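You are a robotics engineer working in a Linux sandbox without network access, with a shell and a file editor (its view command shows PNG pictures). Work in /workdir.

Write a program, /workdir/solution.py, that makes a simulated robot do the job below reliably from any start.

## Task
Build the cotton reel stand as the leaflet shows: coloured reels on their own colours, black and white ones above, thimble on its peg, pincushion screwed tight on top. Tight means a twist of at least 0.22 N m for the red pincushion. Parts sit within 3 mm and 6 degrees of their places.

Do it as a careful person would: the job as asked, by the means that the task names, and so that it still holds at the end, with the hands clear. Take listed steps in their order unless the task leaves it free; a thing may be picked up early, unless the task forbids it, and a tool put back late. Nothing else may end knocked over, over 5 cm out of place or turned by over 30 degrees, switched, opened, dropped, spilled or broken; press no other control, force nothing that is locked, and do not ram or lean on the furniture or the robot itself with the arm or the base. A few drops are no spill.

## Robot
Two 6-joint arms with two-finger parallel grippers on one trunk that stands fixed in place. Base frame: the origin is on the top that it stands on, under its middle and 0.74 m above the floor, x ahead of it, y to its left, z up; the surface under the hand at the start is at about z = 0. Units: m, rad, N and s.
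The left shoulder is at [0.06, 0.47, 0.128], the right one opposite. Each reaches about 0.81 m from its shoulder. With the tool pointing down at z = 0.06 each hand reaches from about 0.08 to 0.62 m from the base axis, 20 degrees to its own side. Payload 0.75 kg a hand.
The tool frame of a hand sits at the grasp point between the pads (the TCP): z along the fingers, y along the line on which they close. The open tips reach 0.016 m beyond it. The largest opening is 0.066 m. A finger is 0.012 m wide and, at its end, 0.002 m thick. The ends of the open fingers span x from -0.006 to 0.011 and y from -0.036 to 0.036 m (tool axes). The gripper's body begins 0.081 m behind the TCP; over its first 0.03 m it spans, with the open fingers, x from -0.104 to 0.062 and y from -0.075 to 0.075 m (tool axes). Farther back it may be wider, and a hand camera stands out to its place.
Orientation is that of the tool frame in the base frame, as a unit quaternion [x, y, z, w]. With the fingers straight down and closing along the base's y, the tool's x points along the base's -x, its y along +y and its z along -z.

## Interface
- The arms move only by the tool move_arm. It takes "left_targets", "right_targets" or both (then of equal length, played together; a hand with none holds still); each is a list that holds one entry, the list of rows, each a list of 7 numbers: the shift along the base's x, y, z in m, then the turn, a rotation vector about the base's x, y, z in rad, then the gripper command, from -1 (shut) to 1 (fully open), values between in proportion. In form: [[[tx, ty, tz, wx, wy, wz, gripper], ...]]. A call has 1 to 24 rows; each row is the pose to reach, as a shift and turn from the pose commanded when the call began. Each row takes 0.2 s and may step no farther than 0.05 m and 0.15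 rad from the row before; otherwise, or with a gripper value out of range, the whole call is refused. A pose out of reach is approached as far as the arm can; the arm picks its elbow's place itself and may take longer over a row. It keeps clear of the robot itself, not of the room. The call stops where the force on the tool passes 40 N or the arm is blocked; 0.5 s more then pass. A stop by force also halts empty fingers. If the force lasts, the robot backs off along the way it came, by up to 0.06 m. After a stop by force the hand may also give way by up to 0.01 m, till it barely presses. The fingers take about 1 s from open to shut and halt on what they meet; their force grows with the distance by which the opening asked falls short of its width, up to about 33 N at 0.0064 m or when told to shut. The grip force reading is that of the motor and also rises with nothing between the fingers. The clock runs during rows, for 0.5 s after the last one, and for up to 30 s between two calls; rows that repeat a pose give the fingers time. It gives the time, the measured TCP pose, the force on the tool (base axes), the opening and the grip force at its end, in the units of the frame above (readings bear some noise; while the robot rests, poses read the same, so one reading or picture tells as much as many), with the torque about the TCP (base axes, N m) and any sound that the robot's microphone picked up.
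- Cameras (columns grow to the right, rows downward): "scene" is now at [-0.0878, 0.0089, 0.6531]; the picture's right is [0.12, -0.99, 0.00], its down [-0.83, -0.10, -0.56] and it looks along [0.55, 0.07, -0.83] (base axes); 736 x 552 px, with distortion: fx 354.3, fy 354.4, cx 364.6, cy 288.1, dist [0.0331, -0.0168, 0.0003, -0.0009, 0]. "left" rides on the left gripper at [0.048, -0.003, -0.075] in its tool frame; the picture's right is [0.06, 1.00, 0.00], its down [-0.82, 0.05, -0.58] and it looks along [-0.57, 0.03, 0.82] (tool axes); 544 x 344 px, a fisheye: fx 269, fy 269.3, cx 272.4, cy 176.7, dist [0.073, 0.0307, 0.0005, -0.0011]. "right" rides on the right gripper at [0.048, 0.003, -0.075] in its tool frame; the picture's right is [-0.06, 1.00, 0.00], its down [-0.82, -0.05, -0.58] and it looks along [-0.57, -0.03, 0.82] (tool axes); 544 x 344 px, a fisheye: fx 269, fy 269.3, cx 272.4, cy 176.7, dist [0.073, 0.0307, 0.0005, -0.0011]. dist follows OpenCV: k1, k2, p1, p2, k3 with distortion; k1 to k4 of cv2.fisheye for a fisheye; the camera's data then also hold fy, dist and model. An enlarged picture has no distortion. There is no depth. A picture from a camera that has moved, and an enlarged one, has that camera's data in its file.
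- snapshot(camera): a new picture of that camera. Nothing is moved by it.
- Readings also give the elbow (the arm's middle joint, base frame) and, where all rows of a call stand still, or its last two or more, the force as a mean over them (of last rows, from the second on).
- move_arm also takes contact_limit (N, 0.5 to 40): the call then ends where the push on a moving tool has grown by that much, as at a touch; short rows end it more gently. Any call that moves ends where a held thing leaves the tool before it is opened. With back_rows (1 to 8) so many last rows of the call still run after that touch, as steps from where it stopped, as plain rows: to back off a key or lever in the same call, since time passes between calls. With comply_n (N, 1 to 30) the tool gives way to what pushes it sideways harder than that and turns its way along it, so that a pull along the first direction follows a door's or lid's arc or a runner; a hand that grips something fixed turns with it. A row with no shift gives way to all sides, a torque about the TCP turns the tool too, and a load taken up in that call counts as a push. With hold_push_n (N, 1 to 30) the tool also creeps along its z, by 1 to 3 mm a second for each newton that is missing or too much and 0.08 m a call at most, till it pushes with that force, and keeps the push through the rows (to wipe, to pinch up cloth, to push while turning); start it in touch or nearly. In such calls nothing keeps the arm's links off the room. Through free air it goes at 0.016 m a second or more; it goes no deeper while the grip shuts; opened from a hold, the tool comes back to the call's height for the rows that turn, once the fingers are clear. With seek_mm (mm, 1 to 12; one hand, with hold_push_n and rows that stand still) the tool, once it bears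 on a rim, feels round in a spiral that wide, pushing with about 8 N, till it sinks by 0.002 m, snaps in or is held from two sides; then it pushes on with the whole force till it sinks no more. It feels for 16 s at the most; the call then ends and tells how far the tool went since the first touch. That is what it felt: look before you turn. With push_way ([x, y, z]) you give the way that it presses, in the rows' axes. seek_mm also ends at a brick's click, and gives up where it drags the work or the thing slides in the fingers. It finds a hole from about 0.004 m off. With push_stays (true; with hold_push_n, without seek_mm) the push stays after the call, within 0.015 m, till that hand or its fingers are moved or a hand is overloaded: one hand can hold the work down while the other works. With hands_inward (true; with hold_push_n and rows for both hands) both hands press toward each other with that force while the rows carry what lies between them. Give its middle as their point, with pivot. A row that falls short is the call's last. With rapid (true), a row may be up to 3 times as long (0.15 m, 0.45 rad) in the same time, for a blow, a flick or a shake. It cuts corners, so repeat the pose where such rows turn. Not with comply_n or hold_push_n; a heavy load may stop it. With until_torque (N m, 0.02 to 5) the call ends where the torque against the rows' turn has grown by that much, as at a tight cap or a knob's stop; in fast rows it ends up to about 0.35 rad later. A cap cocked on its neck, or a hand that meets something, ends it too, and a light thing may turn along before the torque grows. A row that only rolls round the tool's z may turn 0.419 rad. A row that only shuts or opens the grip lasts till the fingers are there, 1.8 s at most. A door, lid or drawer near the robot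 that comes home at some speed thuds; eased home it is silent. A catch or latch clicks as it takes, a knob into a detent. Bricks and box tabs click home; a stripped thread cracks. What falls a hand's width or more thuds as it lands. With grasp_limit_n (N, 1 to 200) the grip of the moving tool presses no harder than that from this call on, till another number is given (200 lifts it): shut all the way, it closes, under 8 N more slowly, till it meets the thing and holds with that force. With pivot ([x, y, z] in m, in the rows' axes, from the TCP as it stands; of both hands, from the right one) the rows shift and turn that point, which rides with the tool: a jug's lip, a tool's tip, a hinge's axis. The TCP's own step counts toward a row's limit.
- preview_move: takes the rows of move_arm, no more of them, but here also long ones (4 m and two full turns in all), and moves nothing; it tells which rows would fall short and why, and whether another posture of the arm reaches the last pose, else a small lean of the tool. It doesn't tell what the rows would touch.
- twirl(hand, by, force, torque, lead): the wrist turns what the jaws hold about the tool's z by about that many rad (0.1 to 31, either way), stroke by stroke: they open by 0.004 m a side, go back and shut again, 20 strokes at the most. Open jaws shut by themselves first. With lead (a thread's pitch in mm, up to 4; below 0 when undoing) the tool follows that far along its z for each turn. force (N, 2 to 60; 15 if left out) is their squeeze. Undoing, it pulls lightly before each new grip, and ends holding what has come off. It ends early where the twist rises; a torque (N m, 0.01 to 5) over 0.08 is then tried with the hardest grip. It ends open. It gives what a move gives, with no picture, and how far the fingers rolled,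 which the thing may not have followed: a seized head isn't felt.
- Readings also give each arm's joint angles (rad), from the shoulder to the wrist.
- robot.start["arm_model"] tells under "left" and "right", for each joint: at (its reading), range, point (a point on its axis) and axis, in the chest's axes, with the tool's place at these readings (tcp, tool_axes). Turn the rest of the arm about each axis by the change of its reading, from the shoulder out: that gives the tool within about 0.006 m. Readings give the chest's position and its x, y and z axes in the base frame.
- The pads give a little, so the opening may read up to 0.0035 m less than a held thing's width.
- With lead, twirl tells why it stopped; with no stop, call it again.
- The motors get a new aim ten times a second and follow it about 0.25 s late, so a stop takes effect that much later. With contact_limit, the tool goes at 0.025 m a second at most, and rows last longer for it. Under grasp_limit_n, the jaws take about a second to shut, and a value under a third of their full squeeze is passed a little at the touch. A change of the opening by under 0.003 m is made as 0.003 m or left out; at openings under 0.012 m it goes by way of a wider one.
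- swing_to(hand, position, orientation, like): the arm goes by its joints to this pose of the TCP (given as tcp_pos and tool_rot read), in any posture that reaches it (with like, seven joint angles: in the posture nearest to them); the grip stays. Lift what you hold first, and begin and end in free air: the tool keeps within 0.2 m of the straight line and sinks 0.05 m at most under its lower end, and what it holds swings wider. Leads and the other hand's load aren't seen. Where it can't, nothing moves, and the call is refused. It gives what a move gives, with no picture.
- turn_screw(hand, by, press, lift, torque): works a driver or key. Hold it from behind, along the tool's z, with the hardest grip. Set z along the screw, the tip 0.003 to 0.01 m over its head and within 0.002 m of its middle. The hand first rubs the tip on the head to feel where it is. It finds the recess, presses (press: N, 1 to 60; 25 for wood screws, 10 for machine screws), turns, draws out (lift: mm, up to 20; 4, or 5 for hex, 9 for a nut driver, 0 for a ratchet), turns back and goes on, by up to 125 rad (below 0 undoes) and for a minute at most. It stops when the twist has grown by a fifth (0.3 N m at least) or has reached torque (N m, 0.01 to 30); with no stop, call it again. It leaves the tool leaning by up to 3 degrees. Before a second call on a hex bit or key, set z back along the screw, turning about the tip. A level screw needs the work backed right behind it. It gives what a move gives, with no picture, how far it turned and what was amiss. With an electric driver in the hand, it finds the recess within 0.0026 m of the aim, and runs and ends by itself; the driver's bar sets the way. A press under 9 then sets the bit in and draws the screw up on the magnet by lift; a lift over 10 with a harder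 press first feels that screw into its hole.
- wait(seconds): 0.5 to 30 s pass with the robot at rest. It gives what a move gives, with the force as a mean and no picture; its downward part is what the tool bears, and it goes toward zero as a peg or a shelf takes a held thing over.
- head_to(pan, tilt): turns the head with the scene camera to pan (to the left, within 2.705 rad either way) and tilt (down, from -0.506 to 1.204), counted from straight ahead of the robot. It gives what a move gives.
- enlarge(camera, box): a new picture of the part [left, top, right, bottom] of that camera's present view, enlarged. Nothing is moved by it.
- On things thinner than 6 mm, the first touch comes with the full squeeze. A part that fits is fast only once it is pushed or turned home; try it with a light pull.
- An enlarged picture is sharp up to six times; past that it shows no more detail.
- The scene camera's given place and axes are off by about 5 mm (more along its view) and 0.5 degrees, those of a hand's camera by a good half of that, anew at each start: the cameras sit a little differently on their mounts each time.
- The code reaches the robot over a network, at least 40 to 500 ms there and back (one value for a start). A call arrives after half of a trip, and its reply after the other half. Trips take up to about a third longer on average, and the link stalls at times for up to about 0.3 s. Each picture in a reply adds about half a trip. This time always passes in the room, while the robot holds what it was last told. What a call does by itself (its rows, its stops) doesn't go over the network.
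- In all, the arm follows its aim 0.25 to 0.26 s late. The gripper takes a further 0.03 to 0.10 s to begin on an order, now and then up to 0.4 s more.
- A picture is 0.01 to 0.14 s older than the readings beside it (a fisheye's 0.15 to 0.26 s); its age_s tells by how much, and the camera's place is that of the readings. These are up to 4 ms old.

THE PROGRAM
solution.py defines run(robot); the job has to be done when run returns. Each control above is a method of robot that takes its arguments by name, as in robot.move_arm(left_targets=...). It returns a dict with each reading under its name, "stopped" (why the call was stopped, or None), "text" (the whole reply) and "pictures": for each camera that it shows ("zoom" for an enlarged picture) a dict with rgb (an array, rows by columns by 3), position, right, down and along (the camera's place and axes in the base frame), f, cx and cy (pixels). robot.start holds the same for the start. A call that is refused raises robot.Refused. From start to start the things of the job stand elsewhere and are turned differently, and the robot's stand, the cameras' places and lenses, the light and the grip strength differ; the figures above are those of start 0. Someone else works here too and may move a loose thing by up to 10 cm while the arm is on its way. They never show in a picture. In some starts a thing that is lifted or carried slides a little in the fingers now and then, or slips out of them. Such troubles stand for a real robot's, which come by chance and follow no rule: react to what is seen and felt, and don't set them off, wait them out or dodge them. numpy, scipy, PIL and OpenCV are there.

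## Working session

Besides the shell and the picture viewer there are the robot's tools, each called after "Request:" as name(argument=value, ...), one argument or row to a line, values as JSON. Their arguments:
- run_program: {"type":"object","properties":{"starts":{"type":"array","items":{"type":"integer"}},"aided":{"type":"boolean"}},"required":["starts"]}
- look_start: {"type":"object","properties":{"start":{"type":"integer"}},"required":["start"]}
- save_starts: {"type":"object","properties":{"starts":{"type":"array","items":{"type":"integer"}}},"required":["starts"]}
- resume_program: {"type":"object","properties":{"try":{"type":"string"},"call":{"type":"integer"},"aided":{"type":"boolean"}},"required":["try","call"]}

Start 0 reads:
time_s: 0.0
left_tcp_pos: [0.3163, 0.2746, 0.3008]
left_tool_rot: [0.0, 1.0, 0.005, -0.005]
left_force: [-0.5, -0.7, 1.4]
left_torque: [0.0, 0.02, -0.03]
left_gripper_width: 0.066
left_finger_force: 0.1
left_joint angles: [0.653, -0.087, 0.0, 1.428, -0.002, 1.815, 0.651]
left_elbow: [0.0859, 0.4501, 0.432]
right_tcp_pos: [0.2883, -0.0058, 0.2153]
right_tool_rot: [-0.002, 1.0, -0.008, -0.004]
right_force: [0.2, 0.1, -0.8]
right_torque: [-0.01, -0.04, 0.01]
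right_gripper_width: 0.066
right_finger_force: 0.0
right_joint angles: [1.114, 0.681, 0.0, 0.581, 0.002, 1.899, 1.108]
right_elbow: [0.1639, -0.2587, 0.324]
chest position: [-0.0, 0.0001, 0.1281]
chest axes: [[1.0, 0.0, 0.0], [0.0, 1.0, 0.0], [0.0, 0.0, 1.0]]
head pan, tilt: [0.122, 0.983]
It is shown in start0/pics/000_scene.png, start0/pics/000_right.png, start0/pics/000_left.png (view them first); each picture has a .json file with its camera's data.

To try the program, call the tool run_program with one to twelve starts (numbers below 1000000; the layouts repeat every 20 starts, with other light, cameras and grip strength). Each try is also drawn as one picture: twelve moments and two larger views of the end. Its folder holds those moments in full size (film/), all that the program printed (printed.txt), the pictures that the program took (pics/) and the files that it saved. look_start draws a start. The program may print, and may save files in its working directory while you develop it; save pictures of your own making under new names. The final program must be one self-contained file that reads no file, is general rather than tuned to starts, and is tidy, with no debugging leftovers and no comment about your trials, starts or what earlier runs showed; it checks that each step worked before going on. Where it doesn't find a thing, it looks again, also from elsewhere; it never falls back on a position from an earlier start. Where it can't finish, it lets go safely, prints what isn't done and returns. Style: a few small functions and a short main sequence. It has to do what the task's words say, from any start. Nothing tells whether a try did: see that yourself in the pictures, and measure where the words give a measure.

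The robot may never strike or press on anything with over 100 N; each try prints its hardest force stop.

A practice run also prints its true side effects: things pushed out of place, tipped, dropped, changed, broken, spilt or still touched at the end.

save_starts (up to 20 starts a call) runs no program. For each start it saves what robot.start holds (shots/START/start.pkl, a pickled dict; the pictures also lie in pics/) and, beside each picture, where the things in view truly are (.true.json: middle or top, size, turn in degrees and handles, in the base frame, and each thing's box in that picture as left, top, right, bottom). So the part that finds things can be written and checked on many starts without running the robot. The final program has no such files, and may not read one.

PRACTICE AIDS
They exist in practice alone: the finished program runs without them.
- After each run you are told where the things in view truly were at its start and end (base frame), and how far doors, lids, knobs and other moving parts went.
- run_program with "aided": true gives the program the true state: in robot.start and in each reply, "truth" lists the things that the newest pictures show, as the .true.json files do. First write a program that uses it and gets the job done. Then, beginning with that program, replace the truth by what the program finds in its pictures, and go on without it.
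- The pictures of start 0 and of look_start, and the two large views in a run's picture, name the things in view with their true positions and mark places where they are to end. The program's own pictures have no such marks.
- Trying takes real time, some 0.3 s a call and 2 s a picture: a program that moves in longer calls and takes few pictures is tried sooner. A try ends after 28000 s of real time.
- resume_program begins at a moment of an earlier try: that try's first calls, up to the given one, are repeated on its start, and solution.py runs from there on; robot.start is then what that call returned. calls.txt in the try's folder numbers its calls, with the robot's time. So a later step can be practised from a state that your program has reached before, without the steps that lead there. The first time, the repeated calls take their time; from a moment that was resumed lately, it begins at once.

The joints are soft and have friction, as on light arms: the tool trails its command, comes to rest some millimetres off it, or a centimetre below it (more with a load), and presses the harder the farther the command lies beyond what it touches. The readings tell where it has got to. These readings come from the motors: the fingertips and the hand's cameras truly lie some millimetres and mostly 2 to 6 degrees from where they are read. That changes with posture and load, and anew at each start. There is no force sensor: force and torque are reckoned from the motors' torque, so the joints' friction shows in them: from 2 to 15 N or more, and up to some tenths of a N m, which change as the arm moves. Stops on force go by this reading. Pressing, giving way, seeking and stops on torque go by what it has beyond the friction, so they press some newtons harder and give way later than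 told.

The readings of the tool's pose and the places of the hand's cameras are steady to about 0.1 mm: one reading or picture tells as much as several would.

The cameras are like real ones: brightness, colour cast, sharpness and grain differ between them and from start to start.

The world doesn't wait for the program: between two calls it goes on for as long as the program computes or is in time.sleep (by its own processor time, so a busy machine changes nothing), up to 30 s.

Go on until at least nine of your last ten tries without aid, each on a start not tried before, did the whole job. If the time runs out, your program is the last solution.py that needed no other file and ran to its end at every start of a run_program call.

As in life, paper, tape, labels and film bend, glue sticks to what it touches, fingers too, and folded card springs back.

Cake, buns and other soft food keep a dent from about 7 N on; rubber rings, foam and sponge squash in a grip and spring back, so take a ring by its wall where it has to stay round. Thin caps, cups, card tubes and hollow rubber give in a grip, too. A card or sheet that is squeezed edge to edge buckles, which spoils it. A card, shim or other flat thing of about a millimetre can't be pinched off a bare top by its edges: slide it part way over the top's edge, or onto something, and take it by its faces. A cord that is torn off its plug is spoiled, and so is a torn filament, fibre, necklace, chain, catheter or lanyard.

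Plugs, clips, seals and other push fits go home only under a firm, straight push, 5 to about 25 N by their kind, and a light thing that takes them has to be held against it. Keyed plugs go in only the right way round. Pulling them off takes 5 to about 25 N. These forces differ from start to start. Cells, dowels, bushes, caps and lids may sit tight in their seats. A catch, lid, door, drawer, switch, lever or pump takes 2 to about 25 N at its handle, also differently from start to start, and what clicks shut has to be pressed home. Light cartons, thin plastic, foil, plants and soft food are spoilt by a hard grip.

```bash
cd /workdir; ls -laR . | head -50; nproc; free -g; python3 -c "import numpy, scipy, cv2, PIL; print(numpy.__version__, scipy.__version__, cv2.__version__, PIL.__version__)"; for f in start0/pics/*.json; do echo $f; cat $f; echo; done
```

```text
.:
total 16
drwxr-xr-x  4 agent agent 4096 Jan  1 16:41 .
drwxr-xr-x 22 root  root  4096 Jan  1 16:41 ..
drwxr-xr-x  2 agent agent 4096 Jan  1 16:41 pics
drwxr-xr-x  3 agent agent 4096 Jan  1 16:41 start0

./pics:
total 8
drwxr-xr-x 2 agent agent 4096 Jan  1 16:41 .
drwxr-xr-x 4 agent agent 4096 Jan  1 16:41 ..

./start0:
total 12
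drwxr-xr-x 3 agent agent 4096 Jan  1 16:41 .
drwxr-xr-x 4 agent agent 4096 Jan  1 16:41 ..
drwxr-xr-x 2 agent agent 4096 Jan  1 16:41 pics

./start0/pics:
total 1196
drwxr-xr-x 2 agent agent   4096 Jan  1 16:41 .
drwxr-xr-x 3 agent agent   4096 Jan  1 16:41 ..
-rw-r--r-- 1 agent agent    271 Jan  1  1970 000_left.json
-rw-r--r-- 1 agent agent 275492 Jan  1  1970 000_left.png
-rw-r--r-- 1 agent agent    276 Jan  1  1970 000_right.json
-rw-r--r-- 1 agent agent 266439 Jan  1  1970 000_right.png
-rw-r--r-- 1 agent agent    278 Jan  1  1970 000_scene.json
-rw-r--r-- 1 agent agent 652969 Jan  1  1970 000_scene.png
2
               total        used        free      shared  buff/cache   available
Mem:               3           0           3           0           0           3
Swap:              0           0           0
2.3.5 1.16.1 4.12.0 12.3.0
start0/pics/000_left.json
{"position": [0.2689, 0.2708, 0.3767], "right": [-0.0601, 0.9982, 0.0106], "down": [0.823, 0.0435, 0.5663], "along": [0.5648, 0.0428, -0.8241], "f": 269.0, "cx": 272.4, "cy": 176.7, "fy": 269.3, "dist": [0.073, 0.0307, 0.0005, -0.0011], "model": "fisheye", "age_s": 0.23}
start0/pics/000_right.json
{"position": [0.2414, -0.0022, 0.2907], "right": [0.0558, 0.9983, -0.0154], "down": [0.8226, -0.0372, 0.5675], "along": [0.5659, -0.0444, -0.8233], "f": 269.0, "cx": 272.4, "cy": 176.7, "fy": 269.3, "dist": [0.073, 0.0307, 0.0005, -0.0011], "model": "fisheye", "age_s": 0.213}
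start0/pics/000_scene.json
{"position": [-0.0878, 0.0089, 0.6531], "right": [0.1217, -0.9926, 0.0], "down": [-0.8253, -0.1012, -0.5555], "along": [0.5514, 0.0676, -0.8315], "f": 354.3, "cx": 364.6, "cy": 288.1, "fy": 354.4, "dist": [0.0331, -0.0168, 0.0003, -0.0009, 0], "model": "radial", "age_s": 0.027}
```

View /workdir/start0/pics/000_scene.png

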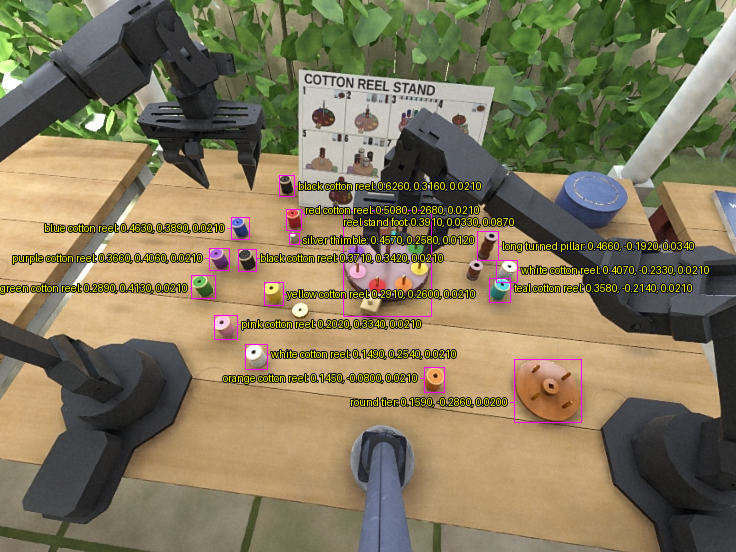

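View /workdir/start0/pics/000_right.png

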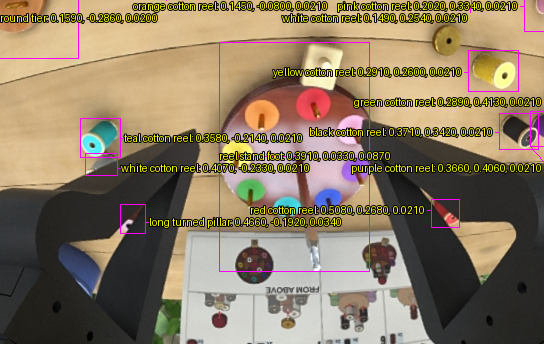

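View /workdir/start0/pics/000_left.png

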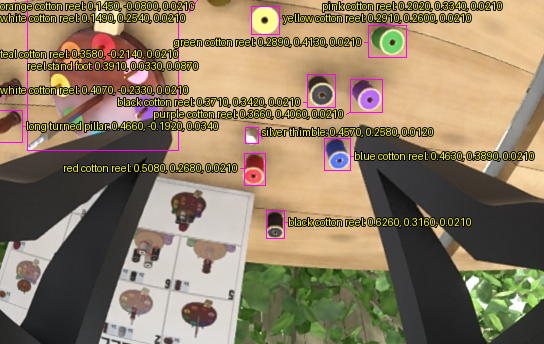

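Request:
save_starts(
  starts=[0,1,2,3,4,5,6,7,8,9,10,11,12,13,14,15,16,17,18,19],
)

```text
shots/0: start.pkl, pics/000_scene.true.json, pics/000_right.true.json, pics/000_left.true.json
shots/1: start.pkl, pics/000_scene.true.json, pics/000_right.true.json, pics/000_left.true.json
shots/2: start.pkl, pics/000_scene.true.json, pics/000_right.true.json, pics/000_left.true.json
shots/3: start.pkl, pics/000_scene.true.json, pics/000_right.true.json, pics/000_left.true.json
shots/4: start.pkl, pics/000_scene.true.json, pics/000_right.true.json, pics/000_left.true.json
shots/5: start.pkl, pics/000_scene.true.json, pics/000_right.true.json, pics/000_left.true.json
shots/6: start.pkl, pics/000_scene.true.json, pics/000_right.true.json, pics/000_left.true.json
shots/7: start.pkl, pics/000_scene.true.json, pics/000_right.true.json, pics/000_left.true.json
shots/8: start.pkl, pics/000_scene.true.json, pics/000_right.true.json, pics/000_left.true.json
shots/9: start.pkl, pics/000_scene.true.json, pics/000_right.true.json, pics/000_left.true.json
shots/10: start.pkl, pics/000_scene.true.json, pics/000_right.true.json, pics/000_left.true.json
shots/11: start.pkl, pics/000_scene.true.json, pics/000_right.true.json, pics/000_left.true.json
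shots/12: start.pkl, pics/000_scene.true.json, pics/000_right.true.json, pics/000_left.true.json
shots/13: start.pkl, pics/000_scene.true.json, pics/000_right.true.json, pics/000_left.true.json
shots/14: start.pkl, pics/000_scene.true.json, pics/000_right.true.json, pics/000_left.true.json
shots/15: start.pkl, pics/000_scene.true.json, pics/000_right.true.json, pics/000_left.true.json
shots/16: start.pkl, pics/000_scene.true.json, pics/000_right.true.json, pics/000_left.true.json
shots/17: start.pkl, pics/000_scene.true.json, pics/000_right.true.json, pics/000_left.true.json
shots/18: start.pkl, pics/000_scene.true.json, pics/000_right.true.json, pics/000_left.true.json
shots/19: start.pkl, pics/000_scene.true.json, pics/000_right.true.json, pics/000_left.true.json
```

```bash
cd /workdir; ls -R shots/0; cat shots/0/pics/000_scene.true.json; echo; python3 -c "
import pickle
s=pickle.load(open('shots/0/start.pkl','rb'))
for k,v in s.items():
    if k=='pictures':
        for c,p in v.items(): print(c,{a:(b if a!='rgb' else b.shape) for a,b in p.items()})
    else: print(k,repr(v))
"
```

```text
shots/0:
pics
start.pkl

shots/0/pics:
000_left.json
000_left.png
000_left.true.json
000_right.json
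000_right.png
000_right.true.json
000_scene.json
000_scene.png
000_scene.true.json
{"time_s": 0.0, "things": [{"name": "reel stand foot", "centre": [0.391, 0.033, 0.087], "size": [0.196, 0.235, 0.174], "yaw": -102.0, "tilt": 0, "foot_top_z": [0.0, 0.174], "box": [343, 210, 431, 316]}, {"name": "red cotton reel", "centre": [0.508, 0.268, 0.021], "size": [0.032, 0.03, 0.042], "yaw": 13.0, "tilt": 0, "foot_top_z": [0.0, 0.042], "box": [286, 209, 301, 230]}, {"name": "orange cotton reel", "centre": [0.145, -0.08, 0.021], "size": [0.032, 0.03, 0.042], "yaw": -51.0, "tilt": 0, "foot_top_z": [0.0, 0.042], "box": [424, 367, 444, 392]}, {"name": "yellow cotton reel", "centre": [0.291, 0.26, 0.021], "size": [0.032, 0.03, 0.042], "yaw": -156.0, "tilt": 0, "foot_top_z": [0.0, 0.042], "box": [264, 282, 283, 305]}, {"name": "green cotton reel", "centre": [0.289, 0.413, 0.021], "size": [0.032, 0.03, 0.042], "yaw": -131.0, "tilt": 0, "foot_top_z": [0.0, 0.042], "box": [191, 275, 215, 298]}, {"name": "teal cotton reel", "centre": [0.358, -0.214, 0.021], "size": [0.032, 0.03, 0.042], "yaw": -87.0, "tilt": 0, "foot_top_z": [0.0, 0.042], "box": [489, 278, 510, 302]}, {"name": "blue cotton reel", "centre": [0.463, 0.389, 0.021], "size": [0.032, 0.03, 0.042], "yaw": 77.0, "tilt": 0, "foot_top_z": [0.0, 0.042], "box": [231, 217, 249, 239]}, {"name": "purple cotton reel", "centre": [0.366, 0.406, 0.021], "size": [0.032, 0.03, 0.042], "yaw": -116.0, "tilt": 0, "foot_top_z": [0.0, 0.042], "box": [209, 248, 229, 270]}, {"name": "pink cotton reel", "centre": [0.202, 0.334, 0.021], "size": [0.032, 0.03, 0.042], "yaw": -28.0, "tilt": 0, "foot_top_z": [0.0, 0.042], "box": [214, 315, 237, 339]}, {"name": "white cotton reel", "centre": [0.407, -0.233, 0.021], "size": [0.032, 0.03, 0.042], "yaw": -88.0,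 "tilt": 0, "foot_top_z": [0.0, 0.042], "box": [496, 260, 517, 282]}, {"name": "black cotton reel", "centre": [0.371, 0.342, 0.021], "size": [0.032, 0.03, 0.042], "yaw": -131.0, "tilt": 0, "foot_top_z": [0.0, 0.042], "box": [238, 249, 256, 271]}, {"name": "white cotton reel", "centre": [0.149, 0.254, 0.021], "size": [0.032, 0.03, 0.042], "yaw": -8.0, "tilt": 0, "foot_top_z": [0.0, 0.042], "box": [245, 344, 267, 369]}, {"name": "black cotton reel", "centre": [0.626, 0.316, 0.021], "size": [0.032, 0.03, 0.042], "yaw": 108.0, "tilt": 0, "foot_top_z": [0.0, 0.042], "box": [279, 175, 294, 196]}, {"name": "silver thimble", "centre": [0.457, 0.258, 0.012], "size": [0.019, 0.019, 0.024], "yaw": 74.0, "tilt": 0, "foot_top_z": [0.0, 0.024], "box": [289, 233, 299, 244]}, {"name": "long turned pillar", "centre": [0.466, -0.192, 0.034], "size": [0.027, 0.025, 0.068], "yaw": -172.0, "tilt": 0, "foot_top_z": [0.0, 0.068], "box": [477, 231, 498, 260]}, {"name": "round tier", "centre": [0.159, -0.286, 0.02], "size": [0.112, 0.112, 0.04], "yaw": -8.0, "tilt": 0, "foot_top_z": [0.0, 0.04], "box": [514, 359, 581, 422]}]}
stopped None
text 'time_s: 0.0\nleft_tcp_pos: [0.3163, 0.2746, 0.3008]\nleft_tool_rot: [0.0, 1.0, 0.005, -0.005]\nleft_force: [-0.5, -0.7, 1.4]\nleft_torque: [0.0, 0.02, -0.03]\nleft_gripper_width: 0.066\nleft_finger_force: 0.1\nleft_joint angles: [0.653, -0.087, 0.0, 1.428, -0.002, 1.815, 0.651]\nleft_elbow: [0.0859, 0.4501, 0.432]\nright_tcp_pos: [0.2883, -0.0058, 0.2153]\nright_tool_rot: [-0.002, 1.0, -0.008, -0.004]\nright_force: [0.2, 0.1, -0.8]\nright_torque: [-0.01, -0.04, 0.01]\nright_gripper_width: 0.066\nright_finger_force: 0.0\nright_joint angles: [1.114, 0.681, 0.0, 0.581, 0.002, 1.899, 1.108]\nright_elbow: [0.1639, -0.2587, 0.324]\nchest position: [-0.0, 0.0001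, 0.1281]\nchest axes: [[1.0, 0.0, 0.0], [0.0, 1.0, 0.0], [0.0, 0.0, 1.0]]\nhead pan, tilt: [0.122, 0.983]'
time_s 0.0
left_tcp_pos [0.3163, 0.2746, 0.3008]
left_tool_rot [0.0, 1.0, 0.005, -0.005]
left_force [-0.5, -0.7, 1.4]
left_torque [0.0, 0.02, -0.03]
left_gripper_width 0.066
left_finger_force 0.1
left_joint angles [0.653, -0.087, 0.0, 1.428, -0.002, 1.815, 0.651]
left_elbow [0.0859, 0.4501, 0.432]
right_tcp_pos [0.2883, -0.0058, 0.2153]
right_tool_rot [-0.002, 1.0, -0.008, -0.004]
right_force [0.2, 0.1, -0.8]
right_torque [-0.01, -0.04, 0.01]
right_gripper_width 0.066
right_finger_force 0.0
right_joint angles [1.114, 0.681, 0.0, 0.581, 0.002, 1.899, 1.108]
right_elbow [0.1639, -0.2587, 0.324]
chest position [-0.0, 0.0001, 0.1281]
chest axes [[1.0, 0.0, 0.0], [0.0, 1.0, 0.0], [0.0, 0.0, 1.0]]
head pan, tilt [0.122, 0.983]
scene {'position': array([-0.0878,  0.0089,  0.6531]), 'right': array([ 0.1217, -0.9926,  0.    ]), 'down': array([-0.8253, -0.1012, -0.5555]), 'along': array([ 0.5514,  0.0676, -0.8315]), 'f': 354.3, 'cx': 364.6, 'cy': 288.1, 'fy': 354.4, 'dist': array([ 0.0331, -0.0168,  0.0003, -0.0009,  0.    ]), 'model': 'radial', 'age_s': 0.027, 'rgb': (552, 736, 3)}
right {'position': array([ 0.2414, -0.0022,  0.2907]), 'right': array([ 0.0558,  0.9983, -0.0154]), 'down': array([ 0.8226, -0.0372,  0.5675]), 'along': array([ 0.5659, -0.0444, -0.8233]), 'f': 269.0, 'cx': 272.4, 'cy': 176.7, 'fy': 269.3, 'dist': array([ 0.073 ,  0.0307,  0.0005, -0.0011]), 'model': 'fisheye', 'age_s': 0.213, 'rgb': (344, 544, 3)}
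left {'position': array([0.2689, 0.2708, 0.3767]), 'right': array([-0.0601,  0.9982,  0.0106]), 'down': array([0.823 , 0.0435, 0.5663]), 'along': array([ 0.5648,  0.0428, -0.8241]), 'f': 269.0, 'cx': 272.4, 'cy': 176.7, 'fy': 269.3, 'dist': array([ 0.073 ,  0.0307,  0.0005, -0.0011]), 'model': 'fisheye', 'age_s': 0.23, 'rgb': (344, 544, 3)}
arm_model {'left': {'at': [0.6524, -0.08796, 0.0, 1.42803, -0.00122, 1.81584, 0.65153], 'range': [[-3.05433, 3.05433], [-1.81514, 1.22173], [0.0, 0.0], [0.03491, 3.10669], [-3.05433, 3.05433], [-1.8326, 2.19911], [-3.05433, 3.05433]], 'point': [[0.06, 0.47, -0.048], [0.06, 0.47, 0.0], [0.06, 0.47, 0.0], [0.0862, 0.45, 0.3041], [0.2409, 0.3318, 0.3498], [0.3183, 0.2727, 0.3727], [0.3172, 0.2737, 0.268]], 'axis': [[0.0, 0.0, -1.0], [0.6071, 0.7946, 0.0], [0.0, 0.0, 0.0], [0.6071, 0.7946, 0.0], [-0.7736, 0.591, -0.2286], [0.6069, 0.7948, 0.0013], [0.0106, -0.0097, 0.9999]], 'slides': [False, False, False, False, False, False, False], 'tcp': [0.3162, 0.2746, 0.173], 'tool_axes': [[-1.0, -0.0002, 0.0098], [-0.0001, 1.0, 0.0097], [-0.0098, 0.0097, -0.9999]]}, 'right': {'at': [1.113, 0.68068, 0.0, 0.58032, 0.00157, 1.89805, 1.10881], 'range': [[-3.05433, 3.05433], [-1.81514, 1.22173], [0.0, 0.0], [0.03491, 3.10669], [-3.05433, 3.05433], [-1.8326, 2.19911], [-3.05433, 3.05433]], 'point': [[0.06, -0.47, -0.048], [0.06, -0.47, 0.0], [0.06, -0.47, 0.0], [0.1639, -0.2591, 0.1957], [0.2481, -0.0883, 0.2567], [0.2902, -0.0028, 0.2872], [0.2892, -0.0044, 0.1824]], 'axis': [[0.0, 0.0, 1.0], [-0.897, 0.442, 0.0], [0.0, 0.0, 0.0], [-0.897, 0.442, 0.0], [0.4209, 0.8543, 0.3049], [-0.8972, 0.4416, 0.0015], [-0.009, -0.0151, -0.9998]], 'slides': [False, False, False, False, False, False, False], 'tcp': [0.2884, -0.0059, 0.0875], 'tool_axes': [[-1.0, -0.0038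, 0.0083], [-0.004, 0.9999, -0.015], [-0.0083, -0.0151, -0.9999]]}}
```

View /workdir/shots/0/pics/000_scene.png

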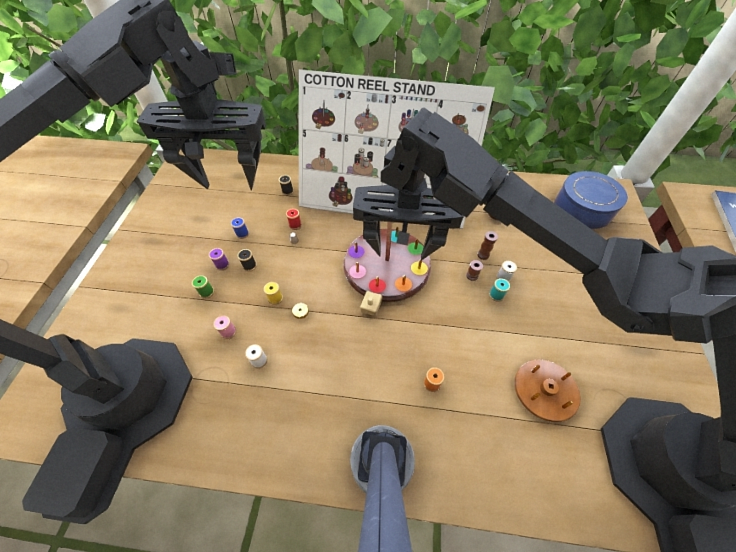

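```bash
cd /workdir; python3 -c "
import cv2,numpy as np
for k in range(5):
    ims=[cv2.imread(f'shots/{i}/pics/000_scene.png') for i in range(4*k,4*k+4)]
    print([i.shape for i in ims])
    cv2.imwrite(f'/tmp/m{k}.png',np.vstack([np.hstack(ims[:2]),np.hstack(ims[2:])]))
"
python3 -c "
import json,collections
for i in range(20):
    d={}
    print('---',i)
    seen=set()
    for c in ['scene','left','right']:
        for t in json.load(open(f'/workdir/shots/{i}/pics/000_{c}.true.json'))['things']:
            k=(t['name'],tuple(t['centre']))
            if k in seen: continue
            seen.add(k)
            if 'cotton reel' in t['name']: continue
            print('  ',t['name'],t['centre'],t['size'],t['yaw'],t['tilt'],{a:b for a,b in t.items() if a not in ('name','centre','size','yaw','tilt','box','foot_top_z')})
    print('  reels',sum('cotton reel' in k[0] for k in seen))
"
```

```text
[(552, 736, 3), (552, 736, 3), (552, 736, 3), (552, 736, 3)]
[(552, 736, 3), (552, 736, 3), (552, 736, 3), (552, 736, 3)]
[(552, 736, 3), (552, 736, 3), (552, 736, 3), (552, 736, 3)]
[(552, 736, 3), (552, 736, 3), (552, 736, 3), (552, 736, 3)]
[(552, 736, 3), (552, 736, 3), (552, 736, 3), (552, 736, 3)]
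--- 0
   reel stand foot [0.391, 0.033, 0.087] [0.196, 0.235, 0.174] -102.0 0 {}
   silver thimble [0.457, 0.258, 0.012] [0.019, 0.019, 0.024] 74.0 0 {}
   long turned pillar [0.466, -0.192, 0.034] [0.027, 0.025, 0.068] -172.0 0 {}
   round tier [0.159, -0.286, 0.02] [0.112, 0.112, 0.04] -8.0 0 {}
  reels 12
--- 1
   reel stand foot [0.311, -0.041, 0.087] [0.196, 0.235, 0.174] -87.0 0 {}
   silver thimble [0.194, 0.233, 0.012] [0.019, 0.019, 0.024] 12.0 0 {}
   long turned pillar [0.477, 0.056, 0.034] [0.027, 0.025, 0.068] -179.0 0 {}
   round tier [0.2, -0.32, 0.02] [0.112, 0.112, 0.04] 22.0 0 {}
  reels 12
--- 2
   reel stand foot [0.346, 0.005, 0.087] [0.196, 0.235, 0.174] 7.0 0 {}
   silver thimble [0.303, 0.266, 0.012] [0.019, 0.019, 0.024] -94.0 0 {}
   long turned pillar [0.584, -0.36, 0.034] [0.027, 0.025, 0.068] -15.0 0 {}
   round tier [0.319, -0.415, 0.02] [0.112, 0.112, 0.04] -7.0 0 {}
  reels 12
--- 3
   reel stand foot [0.306, 0.0, 0.087] [0.196, 0.235, 0.174] -90.0 0 {}
   silver thimble [0.383, 0.164, 0.012] [0.019, 0.019, 0.024] 108.0 0 {}
   long turned pillar [0.465, -0.317, 0.034] [0.027, 0.025, 0.068] 87.0 0 {}
   round tier [0.182, -0.312, 0.02] [0.112, 0.112, 0.04] -94.0 0 {}
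  reels 12
--- 4
   reel stand foot [0.368, -0.047, 0.087] [0.196, 0.235, 0.174] -90.0 0 {}
   silver thimble [0.102, -0.005, 0.012] [0.019, 0.019, 0.024] 172.0 0 {}
   long turned pillar [0.474, -0.329, 0.034] [0.027, 0.025, 0.068] 154.0 0 {}
   round tier [0.278, -0.436, 0.02] [0.112, 0.112, 0.04] -51.0 0 {}
  reels 12
--- 5
   reel stand foot [0.356, 0.05, 0.087] [0.196, 0.235, 0.174] -90.0 0 {}
   silver thimble [0.504, 0.279, 0.012] [0.019, 0.019, 0.024] -66.0 0 {}
   long turned pillar [0.094, 0.025, 0.034] [0.027, 0.025, 0.068] 25.0 0 {}
   round tier [0.25, -0.251, 0.02] [0.112, 0.112, 0.04] 168.0 0 {}
  reels 12
--- 6
   reel stand foot [0.333, -0.024, 0.087] [0.196, 0.235, 0.174] -82.0 0 {}
   silver thimble [0.281, 0.307, 0.012] [0.019, 0.019, 0.024] -18.0 0 {}
   long turned pillar [0.11, -0.117, 0.034] [0.027, 0.025, 0.068] 166.0 0 {}
   round tier [0.093, -0.283, 0.02] [0.112, 0.112, 0.04] -103.0 0 {}
  reels 12
--- 7
   reel stand foot [0.273, 0.05, 0.087] [0.196, 0.235, 0.174] -92.0 0 {}
   silver thimble [0.48, 0.349, 0.012] [0.019, 0.019, 0.024] 100.0 0 {}
   long turned pillar [0.361, -0.274, 0.034] [0.027, 0.025, 0.068] -102.0 0 {}
   round tier [0.242, -0.362, 0.02] [0.112, 0.112, 0.04] 112.0 0 {}
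  reels 12
--- 8
   reel stand foot [0.307, -0.082, 0.087] [0.196, 0.235, 0.174] -91.0 0 {}
   silver thimble [0.38, 0.146, 0.012] [0.019, 0.019, 0.024] 136.0 0 {}
   long turned pillar [0.065, -0.223, 0.034] [0.027, 0.025, 0.068] -133.0 0 {}
   round tier [0.251, -0.418, 0.02] [0.112, 0.112, 0.04] 99.0 0 {}
  reels 12
--- 9
   reel stand foot [0.314, -0.092, 0.087] [0.196, 0.235, 0.174] -91.0 0 {}
   silver thimble [0.467, -0.251, 0.012] [0.019, 0.019, 0.024] -56.0 0 {}
   long turned pillar [0.472, -0.124, 0.034] [0.027, 0.025, 0.068] -48.0 0 {}
   round tier [0.251, -0.41, 0.02] [0.112, 0.112, 0.04] 154.0 0 {}
  reels 12
--- 10
   reel stand foot [0.306, -0.1, 0.087] [0.196, 0.235, 0.174] -90.0 0 {}
   silver thimble [0.382, 0.294, 0.012] [0.019, 0.019, 0.024] 160.0 0 {}
   long turned pillar [0.466, -0.222, 0.034] [0.027, 0.025, 0.068] 103.0 0 {}
   round tier [0.251, -0.439, 0.02] [0.112, 0.112, 0.04] 5.0 0 {}
  reels 12
--- 11
   reel stand foot [0.296, -0.093, 0.087] [0.196, 0.235, 0.174] -98.0 0 {}
   silver thimble [0.46, -0.202, 0.012] [0.019, 0.019, 0.024] 88.0 0 {}
   long turned pillar [0.457, -0.417, 0.034] [0.027, 0.025, 0.068] 149.0 0 {}
   round tier [0.262, -0.485, 0.02] [0.112, 0.112, 0.04] 87.0 0 {}
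  reels 12
--- 12
   reel stand foot [0.359, -0.05, 0.087] [0.196, 0.235, 0.174] -91.0 0 {}
   silver thimble [0.239, 0.131, 0.012] [0.019, 0.019, 0.024] -67.0 0 {}
   long turned pillar [0.478, -0.191, 0.034] [0.027, 0.025, 0.068] -129.0 0 {}
   round tier [0.369, -0.259, 0.02] [0.112, 0.112, 0.04] 174.0 0 {}
  reels 12
--- 13
   reel stand foot [0.217, -0.123, 0.087] [0.196, 0.235, 0.174] 93.0 0 {}
   silver thimble [0.511, 0.19, 0.012] [0.019, 0.019, 0.024] -38.0 0 {}
   long turned pillar [0.511, -0.41, 0.034] [0.027, 0.025, 0.068] 119.0 0 {}
   round tier [0.32, -0.443, 0.02] [0.112, 0.112, 0.04] -134.0 0 {}
  reels 12
--- 14
   reel stand foot [0.306, -0.1, 0.087] [0.196, 0.235, 0.174] -90.0 0 {}
   silver thimble [0.409, 0.149, 0.012] [0.019, 0.019, 0.024] -90.0 0 {}
   long turned pillar [0.454, -0.317, 0.034] [0.027, 0.025, 0.068] 34.0 0 {}
   round tier [0.325, -0.377, 0.02] [0.112, 0.112, 0.04] -169.0 0 {}
  reels 12
--- 15
   reel stand foot [0.308, -0.126, 0.087] [0.196, 0.235, 0.174] -84.0 0 {}
   silver thimble [0.471, -0.068, 0.012] [0.019, 0.019, 0.024] -52.0 0 {}
   long turned pillar [0.353, -0.393, 0.034] [0.027, 0.025, 0.068] 30.0 0 {}
   round tier [0.217, -0.357, 0.02] [0.112, 0.112, 0.04] 1.0 0 {}
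  reels 12
--- 16
   reel stand foot [0.339, -0.057, 0.087] [0.196, 0.235, 0.174] -87.0 0 {}
   silver thimble [0.513, -0.188, 0.012] [0.019, 0.019, 0.024] -32.0 0 {}
   long turned pillar [0.515, 0.024, 0.034] [0.027, 0.025, 0.068] 152.0 0 {}
   round tier [0.242, -0.33, 0.02] [0.112, 0.112, 0.04] 144.0 0 {}
  reels 12
--- 17
   reel stand foot [0.304, -0.037, 0.087] [0.196, 0.235, 0.174] -98.0 0 {}
   silver thimble [0.513, 0.076, 0.012] [0.019, 0.019, 0.024] -11.0 0 {}
   long turned pillar [0.551, -0.345, 0.034] [0.027, 0.025, 0.068] -5.0 0 {}
   round tier [0.307, -0.403, 0.02] [0.112, 0.112, 0.04] -123.0 0 {}
  reels 12
--- 18
   reel stand foot [0.363, -0.066, 0.087] [0.196, 0.235, 0.174] 91.0 0 {}
   silver thimble [0.25, 0.372, 0.012] [0.019, 0.019, 0.024] 154.0 0 {}
   long turned pillar [0.092, -0.255, 0.034] [0.027, 0.025, 0.068] -128.0 0 {}
   round tier [0.353, -0.275, 0.02] [0.112, 0.112, 0.04] -21.0 0 {}
  reels 12
--- 19
   reel stand foot [0.259, 0.074, 0.087] [0.196, 0.235, 0.174] -88.0 0 {}
   silver thimble [0.15, 0.25, 0.012] [0.019, 0.019, 0.024] 87.0 0 {}
   long turned pillar [0.397, -0.33, 0.034] [0.027, 0.025, 0.068] 159.0 0 {}
   round tier [0.007, -0.162, 0.02] [0.112, 0.112, 0.04] 82.0 0 {}
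  reels 12
```

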